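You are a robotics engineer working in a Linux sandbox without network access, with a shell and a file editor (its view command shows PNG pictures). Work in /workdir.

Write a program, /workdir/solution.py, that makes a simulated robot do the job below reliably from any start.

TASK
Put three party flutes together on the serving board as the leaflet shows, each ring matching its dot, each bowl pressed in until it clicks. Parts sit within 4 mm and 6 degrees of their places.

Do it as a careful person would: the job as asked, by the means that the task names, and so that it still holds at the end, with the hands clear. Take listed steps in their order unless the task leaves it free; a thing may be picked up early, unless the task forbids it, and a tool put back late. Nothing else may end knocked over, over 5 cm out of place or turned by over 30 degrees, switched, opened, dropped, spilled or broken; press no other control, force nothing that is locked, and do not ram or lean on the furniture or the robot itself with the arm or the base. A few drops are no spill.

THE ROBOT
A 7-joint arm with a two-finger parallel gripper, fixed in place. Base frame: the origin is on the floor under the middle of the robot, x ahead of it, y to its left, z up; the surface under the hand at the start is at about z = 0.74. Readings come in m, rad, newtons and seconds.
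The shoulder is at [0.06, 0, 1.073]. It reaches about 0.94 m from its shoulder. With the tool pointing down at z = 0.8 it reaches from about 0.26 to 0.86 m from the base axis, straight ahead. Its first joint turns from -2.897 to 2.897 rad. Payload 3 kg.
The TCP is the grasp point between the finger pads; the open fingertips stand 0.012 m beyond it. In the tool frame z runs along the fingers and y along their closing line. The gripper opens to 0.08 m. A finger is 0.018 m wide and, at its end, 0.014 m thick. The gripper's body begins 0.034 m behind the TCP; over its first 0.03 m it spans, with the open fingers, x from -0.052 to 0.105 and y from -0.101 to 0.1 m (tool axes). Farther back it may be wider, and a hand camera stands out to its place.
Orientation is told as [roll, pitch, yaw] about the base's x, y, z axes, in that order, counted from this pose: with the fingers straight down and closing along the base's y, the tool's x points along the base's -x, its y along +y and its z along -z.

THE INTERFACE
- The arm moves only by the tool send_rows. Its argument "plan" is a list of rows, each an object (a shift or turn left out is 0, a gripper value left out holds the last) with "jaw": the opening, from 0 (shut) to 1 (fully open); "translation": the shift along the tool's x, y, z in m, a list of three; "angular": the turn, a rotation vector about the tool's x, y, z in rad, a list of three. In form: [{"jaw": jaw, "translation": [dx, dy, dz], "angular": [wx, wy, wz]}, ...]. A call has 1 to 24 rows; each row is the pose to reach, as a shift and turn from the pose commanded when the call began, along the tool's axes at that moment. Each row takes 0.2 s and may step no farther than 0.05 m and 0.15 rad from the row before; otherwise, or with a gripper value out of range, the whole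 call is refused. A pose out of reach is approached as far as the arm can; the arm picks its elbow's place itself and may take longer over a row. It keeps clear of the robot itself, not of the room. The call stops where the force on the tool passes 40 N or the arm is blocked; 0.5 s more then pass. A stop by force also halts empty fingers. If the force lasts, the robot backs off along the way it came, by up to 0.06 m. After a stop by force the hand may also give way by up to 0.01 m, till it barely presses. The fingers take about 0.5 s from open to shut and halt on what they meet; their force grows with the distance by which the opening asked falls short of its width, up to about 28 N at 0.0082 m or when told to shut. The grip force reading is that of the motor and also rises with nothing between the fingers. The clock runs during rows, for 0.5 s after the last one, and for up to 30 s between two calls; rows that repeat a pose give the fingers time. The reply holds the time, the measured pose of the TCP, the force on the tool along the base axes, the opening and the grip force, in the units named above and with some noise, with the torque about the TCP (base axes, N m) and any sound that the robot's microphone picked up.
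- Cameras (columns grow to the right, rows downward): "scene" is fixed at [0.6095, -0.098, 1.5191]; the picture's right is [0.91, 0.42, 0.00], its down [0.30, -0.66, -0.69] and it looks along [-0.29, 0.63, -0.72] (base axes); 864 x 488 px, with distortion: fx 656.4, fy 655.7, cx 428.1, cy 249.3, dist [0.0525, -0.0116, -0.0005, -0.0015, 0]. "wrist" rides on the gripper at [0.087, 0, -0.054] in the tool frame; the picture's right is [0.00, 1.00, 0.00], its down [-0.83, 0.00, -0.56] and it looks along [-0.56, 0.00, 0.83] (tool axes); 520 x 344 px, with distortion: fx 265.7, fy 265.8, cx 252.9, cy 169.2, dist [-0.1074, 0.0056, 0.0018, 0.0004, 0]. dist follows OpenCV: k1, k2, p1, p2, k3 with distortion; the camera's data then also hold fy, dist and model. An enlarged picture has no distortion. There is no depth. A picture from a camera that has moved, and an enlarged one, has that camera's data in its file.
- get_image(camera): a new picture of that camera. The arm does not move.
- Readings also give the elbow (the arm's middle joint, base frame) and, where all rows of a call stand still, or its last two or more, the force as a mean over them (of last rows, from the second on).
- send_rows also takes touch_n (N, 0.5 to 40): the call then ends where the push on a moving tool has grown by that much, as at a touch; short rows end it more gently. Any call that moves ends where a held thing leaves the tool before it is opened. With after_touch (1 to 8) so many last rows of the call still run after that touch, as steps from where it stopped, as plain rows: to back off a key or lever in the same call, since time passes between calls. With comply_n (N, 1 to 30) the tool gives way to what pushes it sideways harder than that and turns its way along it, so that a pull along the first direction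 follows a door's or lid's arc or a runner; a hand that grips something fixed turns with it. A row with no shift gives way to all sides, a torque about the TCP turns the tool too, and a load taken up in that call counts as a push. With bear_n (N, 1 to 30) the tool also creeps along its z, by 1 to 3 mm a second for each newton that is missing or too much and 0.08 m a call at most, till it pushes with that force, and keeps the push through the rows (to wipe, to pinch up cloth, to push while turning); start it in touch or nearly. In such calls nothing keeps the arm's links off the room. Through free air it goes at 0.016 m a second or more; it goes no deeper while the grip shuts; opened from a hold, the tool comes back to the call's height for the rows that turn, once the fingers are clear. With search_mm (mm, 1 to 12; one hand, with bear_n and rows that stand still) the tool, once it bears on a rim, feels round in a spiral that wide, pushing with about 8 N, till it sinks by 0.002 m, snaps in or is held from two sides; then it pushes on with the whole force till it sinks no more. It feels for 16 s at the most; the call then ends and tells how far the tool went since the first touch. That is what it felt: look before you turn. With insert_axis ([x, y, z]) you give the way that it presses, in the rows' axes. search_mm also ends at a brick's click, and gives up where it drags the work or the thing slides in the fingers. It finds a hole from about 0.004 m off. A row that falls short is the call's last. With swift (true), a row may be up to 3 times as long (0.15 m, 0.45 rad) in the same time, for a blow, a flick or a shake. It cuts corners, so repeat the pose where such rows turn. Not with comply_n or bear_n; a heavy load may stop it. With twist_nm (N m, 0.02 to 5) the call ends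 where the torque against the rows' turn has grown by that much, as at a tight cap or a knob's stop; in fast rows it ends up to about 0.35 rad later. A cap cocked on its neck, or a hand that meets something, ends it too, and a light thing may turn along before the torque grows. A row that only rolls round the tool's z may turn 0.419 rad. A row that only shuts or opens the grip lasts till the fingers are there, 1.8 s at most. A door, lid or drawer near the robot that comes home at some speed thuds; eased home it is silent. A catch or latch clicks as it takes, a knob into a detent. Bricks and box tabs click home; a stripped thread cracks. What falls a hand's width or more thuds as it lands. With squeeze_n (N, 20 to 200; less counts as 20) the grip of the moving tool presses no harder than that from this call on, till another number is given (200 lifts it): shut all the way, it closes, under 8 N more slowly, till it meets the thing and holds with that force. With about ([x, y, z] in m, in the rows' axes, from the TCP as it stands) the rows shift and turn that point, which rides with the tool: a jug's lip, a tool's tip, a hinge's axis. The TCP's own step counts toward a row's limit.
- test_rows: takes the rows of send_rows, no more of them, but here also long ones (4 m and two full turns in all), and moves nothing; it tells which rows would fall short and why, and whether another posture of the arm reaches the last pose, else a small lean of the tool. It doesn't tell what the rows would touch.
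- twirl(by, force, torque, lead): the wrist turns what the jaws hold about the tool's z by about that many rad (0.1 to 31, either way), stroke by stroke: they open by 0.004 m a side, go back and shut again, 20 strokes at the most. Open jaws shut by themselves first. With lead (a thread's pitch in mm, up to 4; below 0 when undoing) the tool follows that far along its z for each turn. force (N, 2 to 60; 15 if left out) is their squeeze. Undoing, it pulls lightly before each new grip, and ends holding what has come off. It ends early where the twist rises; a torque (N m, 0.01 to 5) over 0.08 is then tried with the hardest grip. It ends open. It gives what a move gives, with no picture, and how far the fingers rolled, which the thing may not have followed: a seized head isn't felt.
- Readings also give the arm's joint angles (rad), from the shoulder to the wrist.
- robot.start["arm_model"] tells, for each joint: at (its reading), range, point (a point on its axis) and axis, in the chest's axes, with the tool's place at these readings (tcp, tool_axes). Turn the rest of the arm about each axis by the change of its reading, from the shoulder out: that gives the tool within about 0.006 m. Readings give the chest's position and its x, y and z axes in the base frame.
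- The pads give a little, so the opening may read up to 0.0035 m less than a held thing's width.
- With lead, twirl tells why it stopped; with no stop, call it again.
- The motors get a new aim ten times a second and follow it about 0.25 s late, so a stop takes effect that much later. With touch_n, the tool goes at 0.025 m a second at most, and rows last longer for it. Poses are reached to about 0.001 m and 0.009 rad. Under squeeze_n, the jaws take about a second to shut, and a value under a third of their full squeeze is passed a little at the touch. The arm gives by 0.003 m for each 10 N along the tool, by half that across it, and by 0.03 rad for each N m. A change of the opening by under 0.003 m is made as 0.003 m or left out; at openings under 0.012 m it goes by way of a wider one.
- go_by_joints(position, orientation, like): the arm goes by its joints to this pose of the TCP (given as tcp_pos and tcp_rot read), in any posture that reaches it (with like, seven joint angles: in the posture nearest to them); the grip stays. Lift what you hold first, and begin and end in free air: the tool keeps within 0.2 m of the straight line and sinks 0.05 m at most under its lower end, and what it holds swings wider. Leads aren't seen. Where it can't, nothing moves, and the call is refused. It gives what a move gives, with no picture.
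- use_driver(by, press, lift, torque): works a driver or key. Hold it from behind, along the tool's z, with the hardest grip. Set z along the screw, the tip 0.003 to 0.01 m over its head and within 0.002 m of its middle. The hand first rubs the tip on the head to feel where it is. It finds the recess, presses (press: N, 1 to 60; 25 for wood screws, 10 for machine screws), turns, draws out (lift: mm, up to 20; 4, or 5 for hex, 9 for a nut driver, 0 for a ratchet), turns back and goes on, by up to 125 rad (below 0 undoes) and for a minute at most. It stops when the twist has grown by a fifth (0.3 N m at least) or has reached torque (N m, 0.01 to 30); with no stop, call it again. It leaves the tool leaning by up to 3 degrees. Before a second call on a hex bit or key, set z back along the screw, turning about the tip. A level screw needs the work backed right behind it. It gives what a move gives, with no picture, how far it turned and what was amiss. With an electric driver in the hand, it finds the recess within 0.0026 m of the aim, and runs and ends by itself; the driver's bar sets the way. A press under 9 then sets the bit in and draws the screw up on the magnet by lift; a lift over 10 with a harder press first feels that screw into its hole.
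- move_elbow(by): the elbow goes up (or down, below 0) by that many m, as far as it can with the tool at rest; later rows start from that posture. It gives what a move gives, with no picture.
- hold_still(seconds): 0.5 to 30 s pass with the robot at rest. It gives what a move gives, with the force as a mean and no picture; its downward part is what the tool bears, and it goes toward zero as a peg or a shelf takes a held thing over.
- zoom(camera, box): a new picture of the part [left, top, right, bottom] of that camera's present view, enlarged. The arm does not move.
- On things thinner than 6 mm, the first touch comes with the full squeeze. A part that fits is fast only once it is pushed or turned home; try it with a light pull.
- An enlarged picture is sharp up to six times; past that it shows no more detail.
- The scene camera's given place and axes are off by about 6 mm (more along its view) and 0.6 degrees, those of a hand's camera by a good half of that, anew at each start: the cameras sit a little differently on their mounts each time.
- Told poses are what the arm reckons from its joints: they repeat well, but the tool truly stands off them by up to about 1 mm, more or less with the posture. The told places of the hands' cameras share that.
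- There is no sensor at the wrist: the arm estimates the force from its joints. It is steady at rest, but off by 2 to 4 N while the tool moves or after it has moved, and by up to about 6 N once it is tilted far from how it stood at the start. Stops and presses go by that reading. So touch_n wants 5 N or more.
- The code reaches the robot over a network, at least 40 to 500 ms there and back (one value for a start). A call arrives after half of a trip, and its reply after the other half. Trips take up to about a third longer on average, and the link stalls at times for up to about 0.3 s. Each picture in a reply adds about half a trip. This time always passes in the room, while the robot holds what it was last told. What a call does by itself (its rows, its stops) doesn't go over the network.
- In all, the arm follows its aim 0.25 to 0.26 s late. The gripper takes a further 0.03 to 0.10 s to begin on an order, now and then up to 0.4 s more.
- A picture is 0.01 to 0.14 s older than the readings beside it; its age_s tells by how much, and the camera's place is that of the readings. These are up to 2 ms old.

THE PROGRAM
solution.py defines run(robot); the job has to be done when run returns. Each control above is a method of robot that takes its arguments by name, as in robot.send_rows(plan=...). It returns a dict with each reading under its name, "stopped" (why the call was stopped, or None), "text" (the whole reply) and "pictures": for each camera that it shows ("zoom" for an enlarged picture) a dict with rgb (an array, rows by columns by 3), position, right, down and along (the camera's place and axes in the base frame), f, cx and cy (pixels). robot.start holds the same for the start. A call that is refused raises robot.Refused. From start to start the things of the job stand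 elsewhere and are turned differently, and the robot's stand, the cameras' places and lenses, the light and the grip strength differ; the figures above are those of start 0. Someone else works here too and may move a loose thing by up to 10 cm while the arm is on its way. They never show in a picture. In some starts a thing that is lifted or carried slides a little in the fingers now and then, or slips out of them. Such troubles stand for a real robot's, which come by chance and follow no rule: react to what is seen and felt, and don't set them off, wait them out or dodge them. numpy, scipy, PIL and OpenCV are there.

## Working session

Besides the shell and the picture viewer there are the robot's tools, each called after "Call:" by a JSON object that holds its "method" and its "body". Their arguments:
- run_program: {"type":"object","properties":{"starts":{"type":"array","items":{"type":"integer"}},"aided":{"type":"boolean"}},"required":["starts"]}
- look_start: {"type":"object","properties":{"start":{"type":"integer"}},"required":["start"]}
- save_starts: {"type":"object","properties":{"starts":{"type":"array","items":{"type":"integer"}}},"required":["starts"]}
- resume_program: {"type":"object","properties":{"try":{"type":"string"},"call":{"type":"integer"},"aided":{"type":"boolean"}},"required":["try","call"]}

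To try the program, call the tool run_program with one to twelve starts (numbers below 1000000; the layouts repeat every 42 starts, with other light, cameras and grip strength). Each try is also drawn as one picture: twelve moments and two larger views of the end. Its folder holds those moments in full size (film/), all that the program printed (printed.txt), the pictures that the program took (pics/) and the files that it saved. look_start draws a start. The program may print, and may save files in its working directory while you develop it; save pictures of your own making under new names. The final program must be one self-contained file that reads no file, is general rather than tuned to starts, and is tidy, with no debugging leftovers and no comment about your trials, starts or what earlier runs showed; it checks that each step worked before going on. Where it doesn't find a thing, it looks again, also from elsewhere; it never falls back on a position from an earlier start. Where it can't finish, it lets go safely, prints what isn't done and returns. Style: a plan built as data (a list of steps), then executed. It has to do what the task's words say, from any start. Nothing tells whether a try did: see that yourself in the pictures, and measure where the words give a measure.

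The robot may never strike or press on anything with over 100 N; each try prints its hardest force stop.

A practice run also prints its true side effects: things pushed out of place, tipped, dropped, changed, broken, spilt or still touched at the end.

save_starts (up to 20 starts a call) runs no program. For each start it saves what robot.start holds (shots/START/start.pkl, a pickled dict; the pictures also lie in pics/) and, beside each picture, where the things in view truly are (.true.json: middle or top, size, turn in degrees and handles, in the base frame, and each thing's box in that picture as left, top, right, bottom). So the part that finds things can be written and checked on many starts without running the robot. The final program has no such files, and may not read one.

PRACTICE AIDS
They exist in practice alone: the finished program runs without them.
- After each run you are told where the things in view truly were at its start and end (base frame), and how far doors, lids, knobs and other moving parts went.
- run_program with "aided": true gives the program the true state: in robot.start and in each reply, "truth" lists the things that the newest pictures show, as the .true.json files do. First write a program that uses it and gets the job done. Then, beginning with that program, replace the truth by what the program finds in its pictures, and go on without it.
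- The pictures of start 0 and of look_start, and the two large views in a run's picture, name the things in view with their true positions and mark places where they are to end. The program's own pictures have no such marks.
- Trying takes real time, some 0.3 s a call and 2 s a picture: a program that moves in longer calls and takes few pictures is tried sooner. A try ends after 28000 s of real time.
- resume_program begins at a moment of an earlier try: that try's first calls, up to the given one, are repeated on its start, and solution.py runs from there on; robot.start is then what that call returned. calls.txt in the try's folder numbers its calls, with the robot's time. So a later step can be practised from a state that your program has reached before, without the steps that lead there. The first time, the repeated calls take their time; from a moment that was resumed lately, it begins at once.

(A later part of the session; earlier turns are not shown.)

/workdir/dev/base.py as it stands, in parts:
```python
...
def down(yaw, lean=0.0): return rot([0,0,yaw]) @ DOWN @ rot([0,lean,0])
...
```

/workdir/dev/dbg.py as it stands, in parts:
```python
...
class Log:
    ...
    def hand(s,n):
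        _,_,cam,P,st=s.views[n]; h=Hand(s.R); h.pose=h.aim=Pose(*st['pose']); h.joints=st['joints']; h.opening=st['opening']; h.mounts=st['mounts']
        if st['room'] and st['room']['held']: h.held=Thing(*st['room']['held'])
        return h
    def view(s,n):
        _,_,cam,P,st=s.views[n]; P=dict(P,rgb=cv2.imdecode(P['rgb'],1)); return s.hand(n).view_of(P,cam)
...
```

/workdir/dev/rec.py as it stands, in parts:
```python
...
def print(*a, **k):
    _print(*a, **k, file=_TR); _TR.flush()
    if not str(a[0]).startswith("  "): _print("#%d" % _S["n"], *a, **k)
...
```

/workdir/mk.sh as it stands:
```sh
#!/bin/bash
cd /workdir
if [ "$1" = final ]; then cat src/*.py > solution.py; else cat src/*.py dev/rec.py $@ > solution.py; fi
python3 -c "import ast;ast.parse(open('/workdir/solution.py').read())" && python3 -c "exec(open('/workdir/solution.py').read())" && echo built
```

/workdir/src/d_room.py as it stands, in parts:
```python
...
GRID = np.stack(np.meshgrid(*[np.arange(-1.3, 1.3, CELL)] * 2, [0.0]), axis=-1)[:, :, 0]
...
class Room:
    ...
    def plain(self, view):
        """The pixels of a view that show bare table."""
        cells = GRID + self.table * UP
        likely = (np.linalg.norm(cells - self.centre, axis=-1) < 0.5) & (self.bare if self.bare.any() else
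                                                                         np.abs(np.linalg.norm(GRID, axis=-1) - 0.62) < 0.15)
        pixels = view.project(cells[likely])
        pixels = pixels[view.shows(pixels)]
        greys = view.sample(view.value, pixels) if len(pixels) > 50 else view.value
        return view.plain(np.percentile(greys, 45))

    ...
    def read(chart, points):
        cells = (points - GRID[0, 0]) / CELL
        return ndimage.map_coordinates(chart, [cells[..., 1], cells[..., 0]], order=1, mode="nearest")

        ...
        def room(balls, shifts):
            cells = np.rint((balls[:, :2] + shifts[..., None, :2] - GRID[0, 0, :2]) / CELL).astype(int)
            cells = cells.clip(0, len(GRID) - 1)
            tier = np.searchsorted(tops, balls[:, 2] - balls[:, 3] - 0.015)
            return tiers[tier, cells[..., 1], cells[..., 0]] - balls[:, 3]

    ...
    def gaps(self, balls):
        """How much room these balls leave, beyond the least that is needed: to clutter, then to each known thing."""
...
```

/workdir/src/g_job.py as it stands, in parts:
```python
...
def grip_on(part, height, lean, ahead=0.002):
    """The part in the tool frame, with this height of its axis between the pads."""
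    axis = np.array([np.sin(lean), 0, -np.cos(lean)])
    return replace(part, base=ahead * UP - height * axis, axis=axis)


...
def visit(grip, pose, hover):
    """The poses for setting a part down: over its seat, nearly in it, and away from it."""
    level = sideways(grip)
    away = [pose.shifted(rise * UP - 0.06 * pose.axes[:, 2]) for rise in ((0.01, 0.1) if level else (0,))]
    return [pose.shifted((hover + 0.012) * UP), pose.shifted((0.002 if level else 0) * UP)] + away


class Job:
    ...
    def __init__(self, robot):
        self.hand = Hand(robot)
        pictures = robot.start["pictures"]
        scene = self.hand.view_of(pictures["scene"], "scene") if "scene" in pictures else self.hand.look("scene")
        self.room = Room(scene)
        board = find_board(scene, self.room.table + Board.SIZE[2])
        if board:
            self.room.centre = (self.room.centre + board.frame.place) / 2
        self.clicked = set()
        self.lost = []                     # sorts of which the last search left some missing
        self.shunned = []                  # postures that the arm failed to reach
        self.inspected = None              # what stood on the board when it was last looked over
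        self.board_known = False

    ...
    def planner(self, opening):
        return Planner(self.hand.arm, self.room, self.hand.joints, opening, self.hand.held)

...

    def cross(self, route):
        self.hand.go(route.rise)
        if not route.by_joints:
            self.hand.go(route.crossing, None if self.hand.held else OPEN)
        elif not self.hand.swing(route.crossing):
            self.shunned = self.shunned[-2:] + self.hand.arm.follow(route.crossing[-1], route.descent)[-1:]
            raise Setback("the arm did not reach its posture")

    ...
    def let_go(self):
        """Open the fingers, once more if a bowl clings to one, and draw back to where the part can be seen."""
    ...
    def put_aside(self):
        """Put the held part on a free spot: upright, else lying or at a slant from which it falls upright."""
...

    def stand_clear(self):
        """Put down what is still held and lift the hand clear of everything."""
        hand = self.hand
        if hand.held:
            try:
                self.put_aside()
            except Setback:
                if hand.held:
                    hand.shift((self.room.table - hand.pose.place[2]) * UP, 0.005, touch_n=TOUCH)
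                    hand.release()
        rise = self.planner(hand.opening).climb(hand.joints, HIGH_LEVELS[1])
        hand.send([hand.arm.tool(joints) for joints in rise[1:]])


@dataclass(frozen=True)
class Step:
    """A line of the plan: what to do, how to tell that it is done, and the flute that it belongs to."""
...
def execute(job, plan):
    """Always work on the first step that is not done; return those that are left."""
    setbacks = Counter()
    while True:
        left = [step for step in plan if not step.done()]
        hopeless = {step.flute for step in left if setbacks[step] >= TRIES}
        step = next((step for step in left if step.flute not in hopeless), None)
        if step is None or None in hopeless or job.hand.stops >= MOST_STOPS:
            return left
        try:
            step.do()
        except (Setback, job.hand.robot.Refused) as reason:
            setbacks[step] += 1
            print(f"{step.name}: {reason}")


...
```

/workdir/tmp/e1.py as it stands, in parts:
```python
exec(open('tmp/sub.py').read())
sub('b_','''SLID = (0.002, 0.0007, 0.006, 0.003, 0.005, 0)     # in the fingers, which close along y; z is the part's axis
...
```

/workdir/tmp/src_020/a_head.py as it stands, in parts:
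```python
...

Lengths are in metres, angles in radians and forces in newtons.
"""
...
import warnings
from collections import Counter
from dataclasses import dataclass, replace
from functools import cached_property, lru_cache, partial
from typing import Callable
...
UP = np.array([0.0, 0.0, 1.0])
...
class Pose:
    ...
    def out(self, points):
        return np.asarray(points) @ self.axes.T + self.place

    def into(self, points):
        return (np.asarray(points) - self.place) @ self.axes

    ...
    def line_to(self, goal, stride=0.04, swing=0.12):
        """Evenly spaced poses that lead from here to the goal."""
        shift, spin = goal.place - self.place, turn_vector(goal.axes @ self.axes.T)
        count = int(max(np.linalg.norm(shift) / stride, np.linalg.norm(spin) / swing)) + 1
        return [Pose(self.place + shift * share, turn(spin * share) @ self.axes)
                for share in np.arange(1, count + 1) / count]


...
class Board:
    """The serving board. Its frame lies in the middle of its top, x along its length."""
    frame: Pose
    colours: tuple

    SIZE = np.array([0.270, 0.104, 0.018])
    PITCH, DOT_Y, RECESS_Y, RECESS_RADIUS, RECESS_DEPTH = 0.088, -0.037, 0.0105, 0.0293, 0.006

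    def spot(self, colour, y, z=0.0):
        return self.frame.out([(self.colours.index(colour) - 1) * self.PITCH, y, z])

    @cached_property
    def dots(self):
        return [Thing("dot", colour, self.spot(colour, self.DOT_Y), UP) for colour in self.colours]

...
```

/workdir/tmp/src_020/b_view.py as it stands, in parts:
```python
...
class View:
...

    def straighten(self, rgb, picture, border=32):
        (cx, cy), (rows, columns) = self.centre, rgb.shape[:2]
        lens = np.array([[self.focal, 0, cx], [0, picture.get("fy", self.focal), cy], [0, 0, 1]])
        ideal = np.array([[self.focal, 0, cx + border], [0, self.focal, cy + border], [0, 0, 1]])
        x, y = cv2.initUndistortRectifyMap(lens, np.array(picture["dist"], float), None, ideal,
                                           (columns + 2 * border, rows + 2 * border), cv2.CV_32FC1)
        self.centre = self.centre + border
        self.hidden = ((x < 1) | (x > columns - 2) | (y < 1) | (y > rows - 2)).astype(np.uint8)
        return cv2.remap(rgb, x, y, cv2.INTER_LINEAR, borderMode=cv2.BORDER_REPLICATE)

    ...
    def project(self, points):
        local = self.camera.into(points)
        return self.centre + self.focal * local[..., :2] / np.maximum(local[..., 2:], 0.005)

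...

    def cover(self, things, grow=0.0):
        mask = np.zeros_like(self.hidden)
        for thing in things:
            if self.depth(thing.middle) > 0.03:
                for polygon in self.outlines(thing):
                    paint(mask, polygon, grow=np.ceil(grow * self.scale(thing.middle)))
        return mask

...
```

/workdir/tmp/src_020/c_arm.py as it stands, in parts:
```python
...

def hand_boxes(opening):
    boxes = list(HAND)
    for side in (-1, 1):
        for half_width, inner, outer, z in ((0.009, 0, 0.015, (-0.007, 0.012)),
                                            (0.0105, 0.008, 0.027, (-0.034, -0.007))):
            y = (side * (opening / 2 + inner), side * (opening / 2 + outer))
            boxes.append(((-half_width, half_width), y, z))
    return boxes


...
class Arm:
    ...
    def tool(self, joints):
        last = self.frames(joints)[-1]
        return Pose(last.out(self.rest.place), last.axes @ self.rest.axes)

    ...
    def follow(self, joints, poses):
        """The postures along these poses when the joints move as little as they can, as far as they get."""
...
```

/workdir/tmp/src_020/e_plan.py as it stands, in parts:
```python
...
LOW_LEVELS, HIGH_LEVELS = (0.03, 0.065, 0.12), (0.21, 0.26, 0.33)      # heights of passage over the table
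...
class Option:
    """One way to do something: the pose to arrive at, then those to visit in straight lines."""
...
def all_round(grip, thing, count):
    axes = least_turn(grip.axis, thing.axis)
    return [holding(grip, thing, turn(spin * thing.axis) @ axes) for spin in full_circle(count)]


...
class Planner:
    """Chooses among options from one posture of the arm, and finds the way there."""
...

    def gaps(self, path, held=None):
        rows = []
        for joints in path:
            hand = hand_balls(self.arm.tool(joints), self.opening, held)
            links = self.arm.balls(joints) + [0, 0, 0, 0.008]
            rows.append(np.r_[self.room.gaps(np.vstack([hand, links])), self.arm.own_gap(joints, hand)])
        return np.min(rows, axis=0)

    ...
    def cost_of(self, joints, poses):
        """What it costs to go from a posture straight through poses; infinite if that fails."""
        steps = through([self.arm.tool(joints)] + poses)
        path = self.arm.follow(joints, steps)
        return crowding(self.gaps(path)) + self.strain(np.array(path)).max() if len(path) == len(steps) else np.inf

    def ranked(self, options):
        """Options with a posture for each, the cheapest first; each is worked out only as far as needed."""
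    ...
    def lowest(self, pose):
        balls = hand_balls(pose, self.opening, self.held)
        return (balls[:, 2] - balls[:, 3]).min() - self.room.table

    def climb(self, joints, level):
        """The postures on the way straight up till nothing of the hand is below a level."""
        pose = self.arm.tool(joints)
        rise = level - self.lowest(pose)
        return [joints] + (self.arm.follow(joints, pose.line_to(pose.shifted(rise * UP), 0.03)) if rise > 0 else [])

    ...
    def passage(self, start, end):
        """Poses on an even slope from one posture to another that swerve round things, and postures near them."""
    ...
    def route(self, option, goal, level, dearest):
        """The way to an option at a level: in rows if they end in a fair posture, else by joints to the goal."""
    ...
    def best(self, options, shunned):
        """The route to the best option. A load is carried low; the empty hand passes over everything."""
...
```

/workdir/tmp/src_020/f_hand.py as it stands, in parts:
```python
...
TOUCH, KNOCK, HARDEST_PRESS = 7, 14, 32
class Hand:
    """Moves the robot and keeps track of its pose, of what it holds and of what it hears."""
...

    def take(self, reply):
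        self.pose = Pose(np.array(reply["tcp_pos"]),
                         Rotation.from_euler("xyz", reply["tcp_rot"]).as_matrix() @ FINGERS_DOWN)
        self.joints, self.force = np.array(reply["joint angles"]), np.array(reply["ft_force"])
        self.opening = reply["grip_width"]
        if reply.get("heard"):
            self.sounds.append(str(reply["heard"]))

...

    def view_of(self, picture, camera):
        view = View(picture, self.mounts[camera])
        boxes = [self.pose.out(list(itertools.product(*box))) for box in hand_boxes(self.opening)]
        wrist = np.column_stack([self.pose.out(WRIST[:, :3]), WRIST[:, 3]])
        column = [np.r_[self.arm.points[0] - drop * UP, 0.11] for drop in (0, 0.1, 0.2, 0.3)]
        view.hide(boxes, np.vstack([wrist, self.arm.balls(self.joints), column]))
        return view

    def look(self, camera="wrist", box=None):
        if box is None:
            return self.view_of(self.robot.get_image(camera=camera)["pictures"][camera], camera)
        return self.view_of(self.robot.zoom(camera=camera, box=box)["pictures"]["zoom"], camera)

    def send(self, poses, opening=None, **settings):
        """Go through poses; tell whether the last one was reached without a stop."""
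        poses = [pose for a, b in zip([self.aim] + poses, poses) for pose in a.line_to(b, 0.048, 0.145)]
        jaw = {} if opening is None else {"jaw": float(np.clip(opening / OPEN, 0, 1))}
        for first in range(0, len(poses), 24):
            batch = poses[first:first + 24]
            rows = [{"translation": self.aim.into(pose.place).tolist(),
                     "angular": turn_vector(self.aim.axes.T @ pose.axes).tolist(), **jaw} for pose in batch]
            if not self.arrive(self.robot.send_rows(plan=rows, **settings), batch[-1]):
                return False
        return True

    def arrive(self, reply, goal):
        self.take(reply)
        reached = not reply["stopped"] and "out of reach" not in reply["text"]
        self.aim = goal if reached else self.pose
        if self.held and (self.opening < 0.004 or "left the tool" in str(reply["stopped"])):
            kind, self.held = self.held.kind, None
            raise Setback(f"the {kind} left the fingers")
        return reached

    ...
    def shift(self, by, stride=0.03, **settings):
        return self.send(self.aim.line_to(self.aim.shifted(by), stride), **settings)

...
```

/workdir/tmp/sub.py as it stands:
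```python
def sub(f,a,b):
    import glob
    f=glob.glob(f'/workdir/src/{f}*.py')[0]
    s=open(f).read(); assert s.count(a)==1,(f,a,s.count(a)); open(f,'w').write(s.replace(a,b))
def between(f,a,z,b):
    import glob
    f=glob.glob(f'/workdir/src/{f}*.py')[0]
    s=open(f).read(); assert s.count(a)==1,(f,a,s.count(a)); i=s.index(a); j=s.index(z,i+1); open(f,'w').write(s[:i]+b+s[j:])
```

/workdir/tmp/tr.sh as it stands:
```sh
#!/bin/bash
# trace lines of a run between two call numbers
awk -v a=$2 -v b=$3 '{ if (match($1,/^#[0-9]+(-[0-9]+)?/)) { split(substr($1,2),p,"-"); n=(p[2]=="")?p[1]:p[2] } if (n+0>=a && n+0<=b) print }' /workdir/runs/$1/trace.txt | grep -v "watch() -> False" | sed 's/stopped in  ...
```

```bash
cd /workdir && tmp/tr.sh 024_start45 318 370 170| grep -v "plan(\[100\|sits" ; echo; tmp/tr.sh 024_start95 135 200 170 | grep -v "plan(\[100\|sits"; echo;  tmp/tr.sh 024_start95 222 260 170 | grep -v "plan(\[100\|sits"
```

```text
#321-322 t=477 cpu=1.0 check_grip() -> None bowl/pink@[-0.0547 -0.      0.0016]^[ 1.    -0.     0.004]
#315-326 t=482 cpu=1.8 carry([1 bowl], 0.0170) -> bowl/pink@[0.4093 0.0112 0.9246]^[-0. -0. -1.] q=[-0.67  0.4   0.1   2.53  1.12  1.62 -2.93]
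#326-327 t=484 cpu=0.0 lower(bowl/pink@[0.4093 0.0112 0.9246]^[-0. -0. -1.], 0.0010) -> 0.0003 [-1.8  1.3  0.5]
#330 stop=None heard=snap F=[-2.1, 1.0, 14.1]
#327-331 t=487 cpu=0.0 press(('bowl', 'teal'), 0.0023) -> 14.1000 [ 0.   1.7 -1. ]
#306-335 t=490 cpu=4.3 fit_part(bowl, teal) -> None 
#335-335 t=490 cpu=0.5 plan([48], 0.0800) -> Route(joints=False n=24 rise=6 z=[ 0.61  0.79 -0.  ]) 
#335-347 t=512 cpu=1.7 pick([1 bowl], [1 bowl]) -> True w=0.0433 q=[-0.54  0.88  0.15  1.93  1.73  1.4   0.31]
#347-347 t=512 cpu=0.6 plan([48]) -> Route(joints=False n=37 rise=2 z=[0.13 0.99 0.  ]) 
#353-354 t=525 cpu=0.9 check_grip() -> None bowl/pink@[-0.0868  0.      0.0077]^[ 1.    -0.    -0.004]
#354-354 t=525 cpu=0.2 plan([48]) -> None 
#347-354 t=525 cpu=1.9 carry([1 bowl], 0.0170) -> None q=[-0.89  0.28  0.14  2.72  0.95  1.62 -3.  ]
#354-354 t=525 cpu=0.6 plan([608]) -> Route(joints=False n=32 rise=0 z=[ 0.87  0.5  -0.  ]) 
#359-360 t=537 cpu=0.9 check_grip() -> None bowl/pink@[-0.0885 -0.      0.0108]^[ 1.     0.    -0.003]
#354-364 t=542 cpu=1.7 carry([36 bowl], 0.0060) -> bowl/pink@[ 0.56   -0.19    0.7406]^[0. 0. 1.] q=[-0.82  0.63  0.07  2.3   1.84  1.46  0.2 ]
#365 stop=row 4: TOUCH heard=None F=[-2.6, 0.6, -0.8]
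#364-365 t=543 cpu=0.0 lower(bowl/pink@[ 0.56   -0.19    0.7406]^[0. 0. 1.], 0.0120) -> 0.0008 [-2.6  0.6 -0.8]
#354-367 t=545 cpu=1.7 put_aside() -> None 
#335-367 t=545 fit_part(bowl, purple) RAISED
put the bowl at the purple dot: the bowl did not go into its place

#125-135 t=191 cpu=2.0 pick([1 ring], [7 ring]) -> True w=0.0299 q=[-0.04  0.85  0.41  1.71 -0.24  0.86 -2.42]
#135-135 t=191 cpu=0.4 plan([48]) -> Route(joints=False n=20 rise=2 z=[-0.23  0.09 -0.97]) 
#139-140 t=198 cpu=0.9 check_grip() -> None ring/teal@[0.0038 0.     0.0149]^[-0.247  0.    -0.969]
#135-141 t=200 cpu=1.4 carry([1 ring], 0.0290) -> ring/teal@[0.4523 0.0735 0.76  ]^[0. 0. 1.] q=[-0.4   0.27  0.51  2.58 -0.02  0.55 -2.62]
#141-142 t=203 cpu=0.0 lower(ring/teal@[0.4523 0.0735 0.76  ]^[0. 0. 1.], 0.0000) -> 0.0006 [-0.1 -0.2 -1. ]
#125-145 t=205 cpu=4.4 fit_part(ring, teal) -> None 
#145-145 t=205 cpu=0.6 plan([168], 0.0500) -> Route(joints=False n=10 rise=5 z=[ 0. -0. -1.]) 
#145-155 t=221 cpu=1.7 pick([1 ring], [7 ring]) -> True w=0.0299 q=[-0.59  0.66  0.17  2.06 -0.24  0.44 -2.86]
#155-155 t=221 cpu=54.2 plan([48]) -> None 
#155-155 t=221 cpu=54.2 carry([1 ring], 0.0290) -> None q=[-0.59  0.66  0.17  2.06 -0.24  0.44 -2.86]
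#155-155 t=221 cpu=1.9 plan([1632]) -> Route(joints=False n=22 rise=5 z=[-0. -0. -1.]) 
#160-161 t=261 cpu=0.9 check_grip() -> None ring/purple@[0.0004 0.     0.014 ]^[ 0.001 -0.    -1.   ]
#155-162 t=264 cpu=3.1 carry([100 ring], 0.0060) -> ring/purple@[ 0.5  -0.31  0.75]^[0. 0. 1.] q=[-0.72  0.53  0.09  2.23 -0.13  0.38 -2.62]
#163 stop=row 9: TOUCH heard=None F=[1.2, 0.9, -0.8]
#162-163 t=266 cpu=0.0 lower(ring/purple@[ 0.5  -0.31  0.75]^[0. 0. 1.], 0.0220) -> -0.0098 [ 1.2  0.9 -0.8]
#155-165 t=268 cpu=3.1 put_aside() -> None 
#145-165 t=268 fit_part(ring, purple) RAISED
put the ring at the purple dot: the ring did not go into its place
#165-170 t=278 cpu=2.2 inspect_board() -> None board [0.4504 0.0839 0.758 ] -169.66 ('red', 'teal', 'purple')
#170-170 t=278 cpu=0.7 plan([168], 0.0500) -> Route(joints=False n=17 rise=0 z=[ 0.06  0.24 -0.97]) 
#170-179 t=295 cpu=1.7 pick([1 ring], [7 ring]) -> True w=0.0294 q=[-0.92  0.61  0.25  2.14  0.17  0.52  0.97]
#179-179 t=295 cpu=1.4 plan([48]) -> Route(joints=False n=29 rise=8 z=[-0.25  0.   -0.97]) 
#184-185 t=307 cpu=0.9 check_grip() -> None ring/purple@[-0.0031  0.      0.0156]^[ 0.252 -0.    -0.968]
#179-189 t=311 cpu=2.4 carry([1 ring], 0.0290) -> ring/purple@[0.3657 0.0578 0.76  ]^[0. 0. 1.] q=[-0.51  0.11  0.64  2.82 -0.07  0.48  0.21]
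#189-190 t=314 cpu=0.0 lower(ring/purple@[0.3657 0.0578 0.76  ]^[0. 0. 1.], 0.0000) -> 0.0003 [-0.6  0.6 -0.3]
#170-193 t=316 cpu=5.3 fit_part(ring, purple) -> None 
#193-193 t=316 cpu=1.1 plan([144], 0.0800) -> Route(joints=False n=18 rise=5 z=[-0. -1. -0.]) 

#222 stop=row 6: TOUCH heard=None F=[-1.7, 2.8, -0.2]
#221-222 t=356 cpu=0.0 lower(bowl/pink@[0.5389 0.0893 0.924 ]^[-0. -0. -1.], 0.0010) -> 0.0022 [-1.7  2.8 -0.2]
#226 stop=None heard=snap F=[-2.1, 0.6, 14.8]
#222-227 t=360 cpu=0.0 press(('bowl', 'red'), 0.0042) -> 14.8000 [-0.4  3.  -1.4]
#193-231 t=362 cpu=5.9 fit_part(bowl, red) -> None 
#231-231 t=362 cpu=0.7 plan([96], 0.0800) -> None 
#231-231 t=362 cpu=0.7 pick([2 bowl], [1 bowl]) -> False w=0.0591 q=[-0.6   1.04  0.48  1.46  0.56  1.96 -2.44]
#231-231 t=362 cpu=0.6 plan([168], 0.0400) -> Route(joints=False n=15 rise=6 z=[ 0. -0. -1.]) 
#231-243 t=378 cpu=1.7 pick([1 bowl], [7 bowl]) -> True w=0.0122 q=[-0.68  0.03  0.48  2.62 -0.02  0.49 -2.8 ]
#243-243 t=378 cpu=0.4 plan([608]) -> Route(joints=False n=14 rise=2 z=[ 0. -0. -1.]) 
#248-249 t=385 cpu=1.2 check_grip() -> None bowl/pink@[0.0019 0.     0.1384]^[-0.003 -0.    -1.   ]
#243-253 t=390 cpu=1.8 carry([36 bowl], 0.0060) -> bowl/pink@[ 0.68 -0.07  0.74]^[0. 0. 1.] q=[-0.51  0.5   0.42  1.93 -0.3   0.77 -2.53]
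#254 stop=row 4: TOUCH heard=None F=[-2.0, -0.3, 1.5]
#253-254 t=391 cpu=0.0 lower(bowl/pink@[ 0.68 -0.07  0.74]^[0. 0. 1.], 0.0120) -> 0.0017 [-2.  -0.3  1.5]
#243-256 t=393 cpu=1.8 put_aside() -> None 
#231-256 t=393 fit_part(bowl, teal) RAISED
put the bowl at the teal dot: a part had to be put elsewhere first
#256-256 t=393 cpu=2.5 plan([96], 0.0800) -> Route(joints=True n=8 rise=1 z=[ 0.92 -0.38 -0.  ]) 
```

```bash
cd /workdir && cat > tmp/t23.py <<'EOF'
exec(open('dev/data.py').read())
L=Log('024_start95'); n=min(k for k in L.views if k>155)
r=L.room(n); h=L.hand(n); h.take(L.calls[155][4]); h.aim=h.pose
print(h.arm.low,h.arm.high,h.pose.place)
seat=r.board.seat('ring','purple')
P=Planner(h.arm,r,h.joints,h.opening+0.016,h.held)
opts=[Option(0,visit(h.held,pose,0.029),seat) for pose in all_round(h.held,seat,48)]
arm=h.arm
for lv in LOW_LEVELS+HIGH_LEVELS: c=P.climb(h.joints,lv); print(lv,len(c),P.lowest(arm.tool(c[-1])),c[-1])
for k,(cost,o,goal) in enumerate(P.ranked(opts)):
    if k>1: break
    print('goal',cost,goal,o.poses[0].axes[:,0])
    for level in LOW_LEVELS+HIGH_LEVELS:
        rise, top = P.climb(P.joints, level), P.climb(goal, level)[-1]
        poses, postures = P.passage(rise[-1], top)
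        descent = poses[-1].line_to(o.poses[0], 0.03)
        at_ends = P.gaps([rise[-1], top], P.held)
        path=arm.follow(rise[-1], poses); down=arm.follow(path[-1],descent)
        print('  ',level,len(path),len(poses),(P.gaps(path,P.held)-np.clip(at_ends-0.004,0.002,0.012)).round(3),len(down),len(descent),down and (P.gaps(down,P.held).min(),P.cost_of(down[-1],o.poses),down[-1].round(2)))
EOF
python3 tmp/t23.py
```

```text
[-2.8623 -1.7279 -2.8623  0.5    -2.8623 -0.15   -3.6477] [2.8623 1.7279 2.8623 3.0369 2.8623 2.4    2.0769] [ 0.5941 -0.2264  0.7541]
0.03 3 0.0299362488196806 [-0.61    0.5871  0.1948  2.0809 -0.2188  0.4917 -2.8739]
0.065 4 0.06500009664190631 [-0.6293  0.5077  0.2198  2.0985 -0.1937  0.5532 -2.8912]
0.12 6 0.11999992266273485 [-0.655   0.3911  0.254   2.1082 -0.1492  0.6581 -2.9211]
0.21 9 0.20999934567996548 [-0.6812  0.2297  0.2885  2.0723 -0.0799  0.8493 -2.9672]
0.26 10 0.25999874620825225 [-0.689   0.1602  0.2973  2.0247 -0.051   0.9633 -2.9863]
0.33 13 0.32999875395806055 [-0.6939  0.0912  0.3007  1.9247 -0.0245  1.1289 -3.0039]
goal 3.576090658056451 [ 1.9748  0.7444 -1.4078  2.8526  1.416   0.7432 -1.3926] [-0.7934 -0.6088 -0.    ]
   0.03 52 52 [-0.023  0.017  0.382  0.02  -0.034  0.009  0.029  0.004  0.025  0.002  0.03   0.015  0.011] 1 1 (np.float64(0.01299273518342595), np.float64(4.745957816106803), array([ 0.26,  0.  , -0.07,  2.99, -0.  ,  0.15, -0.47]))
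   0.065 50 50 [-0.012  0.052  0.389  0.033 -0.028  0.017  0.048  0.005  0.005  0.007  0.018  0.018  0.011] 1 1 (np.float64(0.01299289974771781), np.float64(4.758030625004899), array([ 0.12,  0.  ,  0.07,  2.99,  0.  ,  0.15, -0.47]))
   0.12 46 46 [ 0.033  0.107  0.398  0.088  0.001 -0.     0.002  0.037  0.035  0.038  0.062  0.064  0.018] 2 2 (np.float64(0.01299989641858693), np.float64(4.528483544888965), array([-0.15,  0.  ,  0.34,  2.99, -0.  ,  0.15, -0.47]))
   0.21 42 42 [0.034 0.197 0.397 0.178 0.067 0.03  0.028 0.126 0.136 0.125 0.162 0.152 0.01 ] 5 5 (np.float64(0.0130008579975435), np.float64(4.821505529256278), array([-0.34,  0.  ,  0.53,  2.99, -0.  ,  0.15, -0.47]))
   0.26 42 42 [ 0.034  0.247  0.384  0.228  0.106  0.075  0.073  0.176  0.186  0.175  0.211  0.202 -0.02 ] 7 7 (np.float64(-0.005539063093369316), np.float64(4.936535917088953), array([-0.4 ,  0.  ,  0.59,  2.99, -0.  ,  0.15, -0.46]))
   0.33 40 40 [ 0.073  0.317  0.358  0.298  0.165  0.145  0.143  0.245  0.257  0.245  0.283  0.272 -0.041] 9 9 (np.float64(-0.03435496222332695), np.float64(5.073094676388342), array([-0.48,  0.  ,  0.66,  2.99, -0.  ,  0.15, -0.46]))
goal 3.5767516025055412 [ 1.9599  0.6815 -1.4043  2.8554  1.3814  0.6848 -0.9878] [-0.9659 -0.2588 -0.    ]
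   0.03 54 54 [-0.022  0.017  0.382  0.019 -0.03   0.009  0.029  0.004  0.025  0.002  0.029  0.014  0.011] 1 1 (np.float64(0.012991900421185951), np.float64(4.657033490728145), array([ 0.36,  0.  , -0.18,  2.99,  0.  ,  0.15, -0.08]))
   0.065 49 49 [-0.015  0.052  0.389  0.033 -0.023  0.017  0.045  0.005  0.005  0.007  0.018  0.018  0.011] 1 1 (np.float64(0.012993539536208219), np.float64(4.7842765326192715), array([ 0.22,  0.  , -0.03,  2.99, -0.  ,  0.15, -0.07]))
   0.12 47 47 [ 0.033  0.107  0.398  0.088  0.001 -0.     0.011  0.037  0.036  0.038  0.062  0.064  0.017] 2 2 (np.float64(0.01297537590970935), np.float64(4.544967127506768), array([-0.11,  0.  ,  0.3 ,  2.99, -0.  ,  0.15, -0.07]))
   0.21 42 42 [0.034 0.197 0.397 0.178 0.066 0.03  0.028 0.126 0.136 0.125 0.161 0.152 0.01 ] 5 5 (np.float64(0.013000777610921919), np.float64(4.883408163431583), array([-0.33,  0.  ,  0.52,  2.99, -0.  ,  0.15, -0.07]))
   0.26 42 42 [ 0.034  0.247  0.384  0.228  0.108  0.075  0.073  0.176  0.186  0.175  0.211  0.202 -0.02 ] 7 7 (np.float64(-0.005649770304986791), np.float64(5.020808751445047), array([-0.41,  0.  ,  0.59,  2.99, -0.  ,  0.15, -0.07]))
   0.33 40 40 [ 0.073  0.317  0.358  0.298  0.168  0.145  0.143  0.245  0.258  0.245  0.283  0.272 -0.041] 9 9 (np.float64(-0.034875972670195675), np.float64(5.175634078165149), array([-0.49,  0.  ,  0.67,  2.99, -0.01,  0.15, -0.07]))
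```

```bash
cd /workdir && cat src/*.py > tmp/all.py && python3 - <<'EOF'
import ast,re,collections
s=open('/workdir/tmp/all.py').read(); t=ast.parse(s)
words=collections.Counter(re.findall(r'[A-Za-z_]\w*',re.sub(r'""".*?"""|#[^\n]*','',s,flags=re.S)))
names=set()
for n in ast.walk(t):
    if isinstance(n,(ast.FunctionDef,ast.ClassDef)): names.add(n.name)
    if isinstance(n,ast.Name) and isinstance(n.ctx,ast.Store): names.add(n.id)
    if isinstance(n,ast.Attribute) and isinstance(n.ctx,ast.Store): names.add(n.attr)
    if isinstance(n,ast.arg): names.add(n.arg)
    if isinstance(n,ast.alias): names.add(n.asname or n.name)
print('once:',[n for n in names if words[n]<2])
for i,l in enumerate(s.split('\n'),1):
    if len(l)>120: print(i,len(l),l)
print('no doc:',[(n.name,n.end_lineno-n.lineno) for n in ast.walk(t) if isinstance(n,(ast.FunctionDef,ast.ClassDef)) and not ast.get_docstring(n) and n.end_lineno-n.lineno>4])
EOF
grep -n "\.look(" tmp/all.py | grep -v 'look()\|look("scene")'; python3 -m pyflakes tmp/all.py 2>&1 | head
```

```text
once: ['RECESS_RADIUS', 'run']
534 122         contours, cores = (part @ spins.transpose(0, 2, 1) + shifts[:, None] for part in (best.into(points[shown]), core))
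792 125                                                                          np.abs(np.linalg.norm(GRID, axis=-1) - 0.62) < 0.15)
1277 121     return [(abs(slant), grip_on(part, height, np.pi / 2 + slant)) for height in (0.03, 0.07, 0.118) for slant in slants]
1495 122         middle = np.linalg.lstsq(sum(across), sum(a @ view.camera.place for a, view in zip(across, views)), rcond=None)[0]
no doc: [('hand_boxes', 7), ('build_plan', 12), ('run', 6), ('__init__', 5), ('__init__', 15), ('straighten', 8), ('cover', 6), ('__init__', 16), ('__init__', 10), ('gaps', 6), ('__init__', 6), ('take', 6), ('view_of', 6), ('arrive', 7), ('__init__', 12), ('cross', 6)]
python3.13: No module named pyflakes
```

```bash
cd /workdir && python3 - <<'EOF'
exec(open('tmp/sub.py').read())
sub('a_','''    PITCH, DOT_Y, RECESS_Y, RECESS_RADIUS, RECESS_DEPTH = 0.088, -0.037, 0.0105, 0.0293, 0.006''','''    PITCH, DOT_Y, RECESS_Y, RECESS_DEPTH = 0.088, -0.037, 0.0105, 0.006''')
sub('a_','from collections import Counter\n','from collections import Counter\nfrom contextlib import suppress\n')
sub('a_','''Lengths are in metres''','''The plan is a list of steps (build_plan, at the end of this file). Each step tells whether
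it is done, so that whatever is moved, slips or falls is simply taken up again.

Lengths are in metres''')
sub('b_','''        contours, cores = (part @ spins.transpose(0, 2, 1) + shifts[:, None] for part in (best.into(points[shown]), core))
''','''        contours, cores = (part @ spins.transpose(0, 2, 1) + shifts[:, None]
                           for part in (best.into(points[shown]), core))
''')
sub('b_','''    def straighten(self, rgb, picture, border=32):
''','''    def straighten(self, rgb, picture, border=32):
        """The picture as an ideal lens would show it, with a border for what that brings in."""
''')
sub('b_','''    def cover(self, things, grow=0.0):
''','''    def cover(self, things, grow=0.0):
        """The pixels that these things take up."""
''')
sub('c_','''def hand_boxes(opening):
''','''def hand_boxes(opening):
    """The hand with its fingers at this opening."""
''')
between('d_','        likely = (np.linalg.norm(cells - self.centre','        pixels = pixels[view.shows','''        likely = self.bare if self.bare.any() else np.abs(np.linalg.norm(GRID, axis=-1) - 0.62) < 0.15
        pixels = view.project(cells[likely & (np.linalg.norm(cells - self.centre, axis=-1) < 0.5)])
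''')
sub('e_','''    def gaps(self, path, held=None):
''','''    def gaps(self, path, held=None):
        """The least room that is left along a path: to each thing around, and to the robot itself."""
''')
between('f_','    def look(self','    def send(','''    def look(self, camera="wrist"):
        return self.view_of(self.robot.get_image(camera=camera)["pictures"][camera], camera)

''')
sub('f_','''    def take(self, reply):
''','''    def take(self, reply):
        """Note the readings of a reply."""
''')
sub('f_','''    def view_of(self, picture, camera):
''','''    def view_of(self, picture, camera):
        """A view in which the robot itself is masked out."""
''')
sub('f_','''    def arrive(self, reply, goal):
''','''    def arrive(self, reply, goal):
        """Tell whether a move reached its goal, after making sure that its load is still there."""
''')
sub('g_','''    return [(abs(slant), grip_on(part, height, np.pi / 2 + slant)) for height in (0.03, 0.07, 0.118) for slant in slants]
''','''    return [(abs(slant), grip_on(part, height, np.pi / 2 + slant))
            for height in (0.03, 0.07, 0.118) for slant in slants]
''')
sub('g_','''        middle = np.linalg.lstsq(sum(across), sum(a @ view.camera.place for a, view in zip(across, views)), rcond=None)[0]
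''','''        middle = np.linalg.pinv(sum(across)) @ sum(a @ view.camera.place for a, view in zip(across, views))
''')
sub('g_','''    def cross(self, route):
''','''    def cross(self, route):
        """Go up and across to over the end of a route."""
''')
between('g_','    def stand_clear(self):','@dataclass(frozen=True)','''    def stand_clear(self):
        """Put down what is still held, on a free spot or else right below, and lift the hand clear of everything."""
        hand = self.hand
        with suppress(*self.mishaps):
            if hand.held:
                self.put_aside()
        with suppress(*self.mishaps):
            if hand.held:
                hand.shift((self.room.table - hand.pose.place[2]) * UP, 0.005, touch_n=TOUCH)
                self.let_go()
        with suppress(*self.mishaps):
            rise = self.planner(hand.opening).climb(hand.joints, HIGH_LEVELS[1])
            hand.send([hand.arm.tool(joints) for joints in rise[1:]])


''')
sub('g_','''        self.hand = Hand(robot)
''','''        self.hand = Hand(robot)
        self.mishaps = Setback, robot.Refused, ValueError, cv2.error     # the last two where a fit breaks down
''')
sub('g_','except (Setback, job.hand.robot.Refused) as reason:','except job.mishaps as reason:')
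EOF
cat >> dev/rec.py <<'EOF'
_ex = execute
def execute(job, plan):
    def guard(f):
        def g():
            try: f()
            except (ValueError, cv2.error): print(_tb.format_exc()); raise
        return g
    return _ex(job, [replace(s, do=guard(s.do)) for s in plan])
EOF
./mk.sh && rm -f trace.txt
```

```text
built
```

Call:
{"method": "run_program", "body": {"starts": [100,102,103,104,105,106,107,108,84,85,86,88]}}

```text
start 100: the program ran to its end; ended at 573 s after 358 calls; force stops 0; side effects: none; picture: runs/025_start100/film.png
truly, at the start (base frame, m): serving board middle [0.58, 0.131, 0.749], turned 101.0 degrees; flute foot middle [0.473, 0.44, 0.756], turned -171.0 degrees; red marker ring middle [0.506, 0.314, 0.745], turned -173.0 degrees; flute foot middle [0.687, 0.455, 0.756], turned -112.0 degrees; teal marker ring middle [0.725, 0.237, 0.745], turned 110.0 degrees; flute foot middle [0.615, 0.343, 0.756], turned 40.0 degrees; purple marker ring middle [0.613, -0.059, 0.745], turned 50.0 degrees; flute bowl middle [0.429, 0.028, 0.816], turned -69.0 degrees; flute bowl middle [0.511, -0.104, 0.816], turned -69.0 degrees; flute bowl middle [0.69, -0.085, 0.816], turned -61.0 degrees; e-shaped letter middle [0.64, -0.374, 0.794], turned -90.0 degrees
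truly, at the end (base frame, m): serving board middle [0.58, 0.131, 0.749], turned 101.0 degrees; flute foot middle [0.554, 0.216, 0.768], turned 159.0 degrees; red marker ring middle [0.585, 0.043, 0.765], turned 175.0 degrees; flute foot middle [0.586, 0.043, 0.768], turned -132.0 degrees; teal marker ring middle [0.569, 0.128, 0.765], turned 42.0 degrees; flute foot middle [0.569, 0.128, 0.768], turned 18.0 degrees; purple marker ring middle [0.554, 0.216, 0.765], turned 145.0 degrees; flute bowl middle [0.569, 0.128, 0.848], turned 136.0 degrees; flute bowl middle [0.554, 0.216, 0.848], turned 127.0 degrees; flute bowl middle [0.586, 0.043, 0.848], turned -179.0 degrees; flute leaflet middle [0.918, 0.126, 0.873], turned -93.0 degrees
#181 put the bowl at the purple dot: the bowl left the fingers
#218 put the bowl at the purple dot: a part had to be put elsewhere first
#261 put the bowl at the teal dot: the bowl left the fingers
#358 The three flutes are put together.
#358 END calls=358 clock=573 cpu=73

start 102: the program ran to its end; ended at 455 s after 339 calls; force stops 0; side effects: none; picture: runs/025_start102/film.png
truly, at the start (base frame, m): 
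truly, at the end (base frame, m): serving board middle [0.427, -0.038, 0.749], turned 14.0 degrees; flute foot middle [0.509, -0.005, 0.768], turned 30.0 degrees; red marker ring middle [0.338, -0.05, 0.765], turned 149.0 degrees; flute foot middle [0.424, -0.027, 0.768], turned 88.0 degrees; teal marker ring middle [0.423, -0.026, 0.765], turned -31.0 degrees; flute foot middle [0.339, -0.049, 0.768], turned 19.0 degrees; purple marker ring middle [0.509, -0.004, 0.765], turned -33.0 degrees; flute bowl middle [0.509, -0.005, 0.848], turned -175.0 degrees; flute bowl middle [0.424, -0.027, 0.848], turned -115.0 degrees; flute bowl middle [0.339, -0.049, 0.848], turned -131.0 degrees; flute leaflet middle [0.829, 0.024, 0.873], turned -89.0 degrees
#40 put the foot at the purple dot: the foot is not where it was seen
#339 The three flutes are put together.
#339 END calls=339 clock=455 cpu=64

start 103: the program ran to its end; ended at 600 s after 393 calls; force stops 0; side effects: none; picture: runs/025_start103/film.png
truly, at the start (base frame, m): serving board middle [0.311, 0.474, 0.749], turned -152.0 degrees; flute foot middle [0.214, 0.601, 0.756], turned 147.0 degrees; red marker ring middle [0.386, 0.331, 0.745], turned 102.0 degrees; flute foot middle [0.32, 0.76, 0.756], turned -31.0 degrees; teal marker ring middle [0.499, 0.436, 0.745], turned -84.0 degrees; flute foot middle [0.167, 0.729, 0.756], turned -141.0 degrees; purple marker ring middle [0.63, 0.471, 0.745], turned 11.0 degrees; flute bowl middle [0.457, 0.365, 0.816], turned -32.0 degrees; flute bowl middle [0.518, 0.262, 0.816], turned -68.0 degrees; flute bowl middle [0.545, 0.525, 0.816], turned -68.0 degrees; e-shaped letter middle [0.788, 0.188, 0.794], turned -45.0 degrees
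truly, at the end (base frame, m): serving board middle [0.311, 0.474, 0.749], turned -152.0 degrees; flute foot middle [0.393, 0.505, 0.768], turned 134.0 degrees; red marker ring middle [0.393, 0.506, 0.765], turned 106.0 degrees; flute foot middle [0.237, 0.423, 0.768], turned 76.0 degrees; teal marker ring middle [0.314, 0.464, 0.765], turned -54.0 degrees; flute foot middle [0.315, 0.464, 0.768], turned 157.0 degrees; purple marker ring middle [0.236, 0.422, 0.765], turned 134.0 degrees; flute bowl middle [0.393, 0.505, 0.848], turned -104.0 degrees; flute bowl middle [0.315, 0.464, 0.848], turned -64.0 degrees; flute bowl middle [0.237, 0.423, 0.848], turned -75.0 degrees; flute leaflet middle [0.57, 0.757, 0.873], turned -45.0 degrees
#106 put the ring at the red dot: the ring is not where it was seen
#269 put the bowl at the red dot: the bowl did not go into its place
#316 put the bowl at the teal dot: the bowl is not where it was seen
#393 The three flutes are put together.
#393 END calls=393 clock=599 cpu=72

start 104: the program ran to its end; ended at 483 s after 304 calls; force stops 0; side effects: none; picture: runs/025_start104/film.png
truly, at the start (base frame, m): 
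truly, at the end (base frame, m): serving board middle [0.398, 0.561, 0.749], turned -46.0 degrees; flute foot middle [0.468, 0.505, 0.768], turned 59.0 degrees; red marker ring middle [0.344, 0.63, 0.765], turned -22.0 degrees; flute foot middle [0.344, 0.63, 0.768], turned -94.0 degrees; teal marker ring middle [0.407, 0.569, 0.765], turned -25.0 degrees; flute foot middle [0.406, 0.569, 0.768], turned 22.0 degrees; purple marker ring middle [0.469, 0.506, 0.765], turned 179.0 degrees; flute bowl middle [0.406, 0.569, 0.848], turned 132.0 degrees; flute bowl middle [0.344, 0.63, 0.848], turned 162.0 degrees; flute bowl middle [0.468, 0.505, 0.848], turned -93.0 degrees; flute leaflet middle [0.682, 0.776, 0.873], turned -49.0 degrees
#304 The three flutes are put together.
#304 END calls=304 clock=482 cpu=55

start 105: the program ran to its end; ended at 570 s after 362 calls; force stops 0; side effects: none; picture: runs/025_start105/film.png
truly, at the start (base frame, m): 
truly, at the end (base frame, m): serving board middle [0.398, 0.062, 0.749], turned 21.0 degrees; flute foot middle [0.313, 0.039, 0.768], turned -84.0 degrees; red marker ring middle [0.313, 0.038, 0.765], turned -105.0 degrees; flute foot middle [0.394, 0.07, 0.768], turned -1.0 degrees; teal marker ring middle [0.395, 0.07, 0.765], turned 180.0 degrees; flute foot middle [0.476, 0.103, 0.768], turned -58.0 degrees; purple marker ring middle [0.476, 0.104, 0.765], turned -96.0 degrees; flute bowl middle [0.394, 0.07, 0.848], turned -82.0 degrees; flute bowl middle [0.476, 0.103, 0.848], turned 64.0 degrees; flute bowl middle [0.313, 0.039, 0.848], turned -128.0 degrees
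#153 put the ring at the teal dot: the ring left the fingers
#205 put the ring at the red dot: the ring did not go into its place
#362 The three flutes are put together.
#362 END calls=362 clock=570 cpu=95

start 106: the program ran to its end; ended at 401 s after 276 calls; force stops 0; side effects: none; picture: runs/025_start106/film.png
truly, at the start (base frame, m): serving board middle [0.266, 0.472, 0.749], turned -135.0 degrees; flute foot middle [0.155, 0.794, 0.756], turned 58.0 degrees; red marker ring middle [0.434, 0.673, 0.745], turned 99.0 degrees; flute foot middle [0.213, 0.642, 0.756], turned -34.0 degrees; teal marker ring middle [0.169, 0.521, 0.745], turned -135.0 degrees; flute foot middle [0.321, 0.677, 0.756], turned 21.0 degrees; purple marker ring middle [0.128, 0.479, 0.745], turned 62.0 degrees; flute bowl middle [0.484, 0.501, 0.816], turned -33.0 degrees; flute bowl middle [0.539, 0.309, 0.816], turned -65.0 degrees; flute bowl middle [0.578, 0.423, 0.816], turned -60.0 degrees; e-shaped letter middle [0.752, 0.223, 0.794], turned -45.0 degrees
truly, at the end (base frame, m): serving board middle [0.266, 0.472, 0.749], turned -135.0 degrees; flute foot middle [0.211, 0.402, 0.768], turned 142.0 degrees; red marker ring middle [0.335, 0.525, 0.765], turned 113.0 degrees; flute foot middle [0.335, 0.526, 0.768], turned -65.0 degrees; teal marker ring middle [0.272, 0.464, 0.765], turned -170.0 degrees; flute foot middle [0.272, 0.465, 0.768], turned -6.0 degrees; purple marker ring middle [0.21, 0.403, 0.765], turned 10.0 degrees; flute bowl middle [0.211, 0.402, 0.848], turned -88.0 degrees; flute bowl middle [0.335, 0.526, 0.848], turned -86.0 degrees; flute bowl middle [0.272, 0.465, 0.848], turned -97.0 degrees
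#276 The three flutes are put together.
#276 END calls=276 clock=401 cpu=53

start 107: the program ran to its end; ended at 409 s after 275 calls; force stops 0; side effects: none; picture: runs/025_start107/film.png
truly, at the start (base frame, m): serving board middle [0.4, 0.477, 0.749], turned -45.0 degrees; flute foot middle [0.234, 0.389, 0.756], turned 82.0 degrees; red marker ring middle [0.422, 0.608, 0.745], turned -140.0 degrees; flute foot middle [0.162, 0.544, 0.756], turned 125.0 degrees; teal marker ring middle [0.428, 0.708, 0.745], turned 28.0 degrees; flute foot middle [0.338, 0.73, 0.756], turned -172.0 degrees; purple marker ring middle [0.55, 0.534, 0.745], turned 9.0 degrees; flute bowl middle [0.374, 0.308, 0.816], turned -69.0 degrees; flute bowl middle [0.546, 0.272, 0.816], turned -54.0 degrees; flute bowl middle [0.592, 0.42, 0.816], turned -39.0 degrees
truly, at the end (base frame, m): serving board middle [0.4, 0.477, 0.749], turned -45.0 degrees; flute foot middle [0.47, 0.423, 0.768], turned 29.0 degrees; red marker ring middle [0.343, 0.547, 0.765], turned 152.0 degrees; flute foot middle [0.344, 0.547, 0.768], turned 94.0 degrees; teal marker ring middle [0.407, 0.485, 0.765], turned 163.0 degrees; flute foot middle [0.407, 0.484, 0.768], turned 135.0 degrees; purple marker ring middle [0.47, 0.423, 0.765], turned 76.0 degrees; flute bowl middle [0.407, 0.484, 0.848], turned 142.0 degrees; flute bowl middle [0.344, 0.547, 0.848], turned 174.0 degrees; flute bowl middle [0.47, 0.423, 0.848], turned -82.0 degrees; flute leaflet middle [0.684, 0.695, 0.873], turned -40.0 degrees
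#275 The three flutes are put together.
#275 END calls=275 clock=409 cpu=55

start 108: the program ran to its end; ended at 477 s after 298 calls; force stops 1, the hardest at 40 N; side effects: none; picture: runs/025_start108/film.png
truly, at the start (base frame, m): 
truly, at the end (base frame, m): serving board middle [0.384, -0.044, 0.749], turned 179.0 degrees; flute foot middle [0.297, -0.054, 0.768], turned -141.0 degrees; red marker ring middle [0.474, -0.055, 0.765], turned -100.0 degrees; flute foot middle [0.385, -0.055, 0.768], turned -4.0 degrees; teal marker ring middle [0.385, -0.054, 0.765], turned 74.0 degrees; flute foot middle [0.473, -0.055, 0.768], turned -30.0 degrees; purple marker ring middle [0.297, -0.055, 0.765], turned 3.0 degrees; flute bowl middle [0.473, -0.055, 0.848], turned -167.0 degrees; flute bowl middle [0.385, -0.055, 0.848], turned -158.0 degrees; flute bowl middle [0.297, -0.054, 0.848], turned 179.0 degrees
#59 put the foot at the teal dot: the foot is not as it was seen
#298 The three flutes are put together.
#298 END calls=298 clock=477 cpu=66

start 84: the program ran to its end; ended at 456 s after 292 calls; force stops 0; side effects: none; picture: runs/025_start84/film.png
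truly, at the start (base frame, m): 
truly, at the end (base frame, m): serving board middle [0.357, 0.527, 0.749], turned -45.0 degrees; flute foot middle [0.363, 0.533, 0.768], turned -60.0 degrees; red marker ring middle [0.302, 0.597, 0.765], turned -148.0 degrees; flute foot middle [0.427, 0.472, 0.768], turned 29.0 degrees; teal marker ring middle [0.364, 0.534, 0.765], turned -140.0 degrees; flute foot middle [0.302, 0.596, 0.768], turned 121.0 degrees; purple marker ring middle [0.427, 0.472, 0.765], turned 161.0 degrees; flute bowl middle [0.302, 0.596, 0.848], turned 142.0 degrees; flute bowl middle [0.363, 0.533, 0.848], turned -130.0 degrees; flute bowl middle [0.427, 0.472, 0.848], turned -109.0 degrees; flute leaflet middle [0.647, 0.699, 0.873], turned -49.0 degrees
#32 put the foot at the red dot: the foot is not as it was seen
#292 The three flutes are put together.
#292 END calls=292 clock=455 cpu=59

start 85: the program ran to its end; ended at 649 s after 369 calls; force stops 0; side effects: none; picture: runs/025_start85/film.png
truly, at the start (base frame, m): serving board middle [0.472, 0.127, 0.749], turned 7.0 degrees; flute foot middle [0.444, 0.262, 0.756], turned 141.0 degrees; red marker ring middle [0.514, 0.001, 0.745], turned -84.0 degrees; flute foot middle [0.534, 0.49, 0.756], turned -18.0 degrees; teal marker ring middle [0.336, 0.32, 0.745], turned -5.0 degrees; flute foot middle [0.557, 0.274, 0.756], turned 63.0 degrees; purple marker ring middle [0.593, 0.376, 0.745], turned -35.0 degrees; flute bowl middle [0.457, -0.084, 0.816], turned -68.0 degrees; flute bowl middle [0.6, -0.165, 0.816], turned -122.0 degrees; flute bowl middle [0.579, -0.067, 0.816], turned -96.0 degrees
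truly, at the end (base frame, m): serving board middle [0.472, 0.127, 0.749], turned 7.0 degrees; flute foot middle [0.384, 0.126, 0.768], turned 128.0 degrees; red marker ring middle [0.383, 0.126, 0.765], turned -136.0 degrees; flute foot middle [0.557, 0.147, 0.768], turned -71.0 degrees; teal marker ring middle [0.472, 0.137, 0.765], turned -48.0 degrees; flute foot middle [0.471, 0.137, 0.768], turned 88.0 degrees; purple marker ring middle [0.557, 0.147, 0.765], turned -51.0 degrees; flute bowl middle [0.557, 0.147, 0.848], turned 19.0 degrees; flute bowl middle [0.384, 0.126, 0.848], turned 176.0 degrees; flute bowl middle [0.471, 0.137, 0.848], turned 168.0 degrees
#84 put the foot at the red dot: the foot left the fingers
#199 put the bowl at the purple dot: a part had to be put elsewhere first
#221 put the bowl at the purple dot: a part had to be put elsewhere first
#269 put the bowl at the teal dot: the bowl is not where it was seen
#369 The three flutes are put together.
#369 END calls=369 clock=649 cpu=70

start 86: the program ran to its end; ended at 473 s after 289 calls; force stops 0; side effects: none; picture: runs/025_start86/film.png
truly, at the start (base frame, m): 
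truly, at the end (base frame, m): serving board middle [0.336, 0.406, 0.749], turned 68.0 degrees; flute foot middle [0.359, 0.492, 0.768], turned 122.0 degrees; red marker ring middle [0.295, 0.327, 0.765], turned 20.0 degrees; flute foot middle [0.327, 0.41, 0.768], turned -125.0 degrees; teal marker ring middle [0.327, 0.411, 0.765], turned 29.0 degrees; flute foot middle [0.295, 0.328, 0.768], turned 47.0 degrees; purple marker ring middle [0.358, 0.492, 0.765], turned -12.0 degrees; flute bowl middle [0.359, 0.492, 0.848], turned -42.0 degrees; flute bowl middle [0.295, 0.328, 0.848], turned 167.0 degrees; flute bowl middle [0.327, 0.41, 0.848], turned -130.0 degrees
#132 put the ring at the teal dot: the ring left the fingers
#289 The three flutes are put together.
#289 END calls=289 clock=472 cpu=59

start 88: the program ran to its end; ended at 914 s after 519 calls; force stops 0; side effects: none; picture: runs/025_start88/film.png
truly, at the start (base frame, m): 
truly, at the end (base frame, m): serving board middle [0.544, 0.107, 0.749], turned 155.0 degrees; flute foot middle [0.62, 0.06, 0.768], turned 109.0 degrees; red marker ring middle [0.62, 0.06, 0.765], turned -40.0 degrees; flute foot middle [0.539, 0.097, 0.768], turned 111.0 degrees; teal marker ring middle [0.538, 0.096, 0.765], turned -7.0 degrees; flute foot middle [0.459, 0.134, 0.768], turned -152.0 degrees; purple marker ring middle [0.459, 0.135, 0.765], turned 165.0 degrees; flute bowl middle [0.591, -0.074, 0.816], turned -114.0 degrees; flute bowl middle [0.459, 0.134, 0.848], turned -164.0 degrees; flute bowl middle [0.539, 0.097, 0.848], turned 116.0 degrees
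#151 put the ring at the purple dot: the fingers missed the ring
#176 put the ring at the purple dot: a part had to be put elsewhere first
#229 put the bowl at the red dot: the bowl did not go into its place
#259 put the bowl at the red dot: the bowl did not go into its place
#289 put the bowl at the red dot: the bowl did not go into its place
#318 put the bowl at the red dot: the bowl did not go into its place
#349 put the bowl at the red dot: the bowl did not go into its place
#379 put the bowl at the red dot: the bowl did not go into its place
#407 put the bowl at the red dot: the bowl did not go into its place
#436 put the bowl at the red dot: the bowl did not go into its place
#519 Not done: put the bowl at the red dot; press the bowl at the red dot till it clicks
#519 END calls=519 clock=914 cpu=141
```

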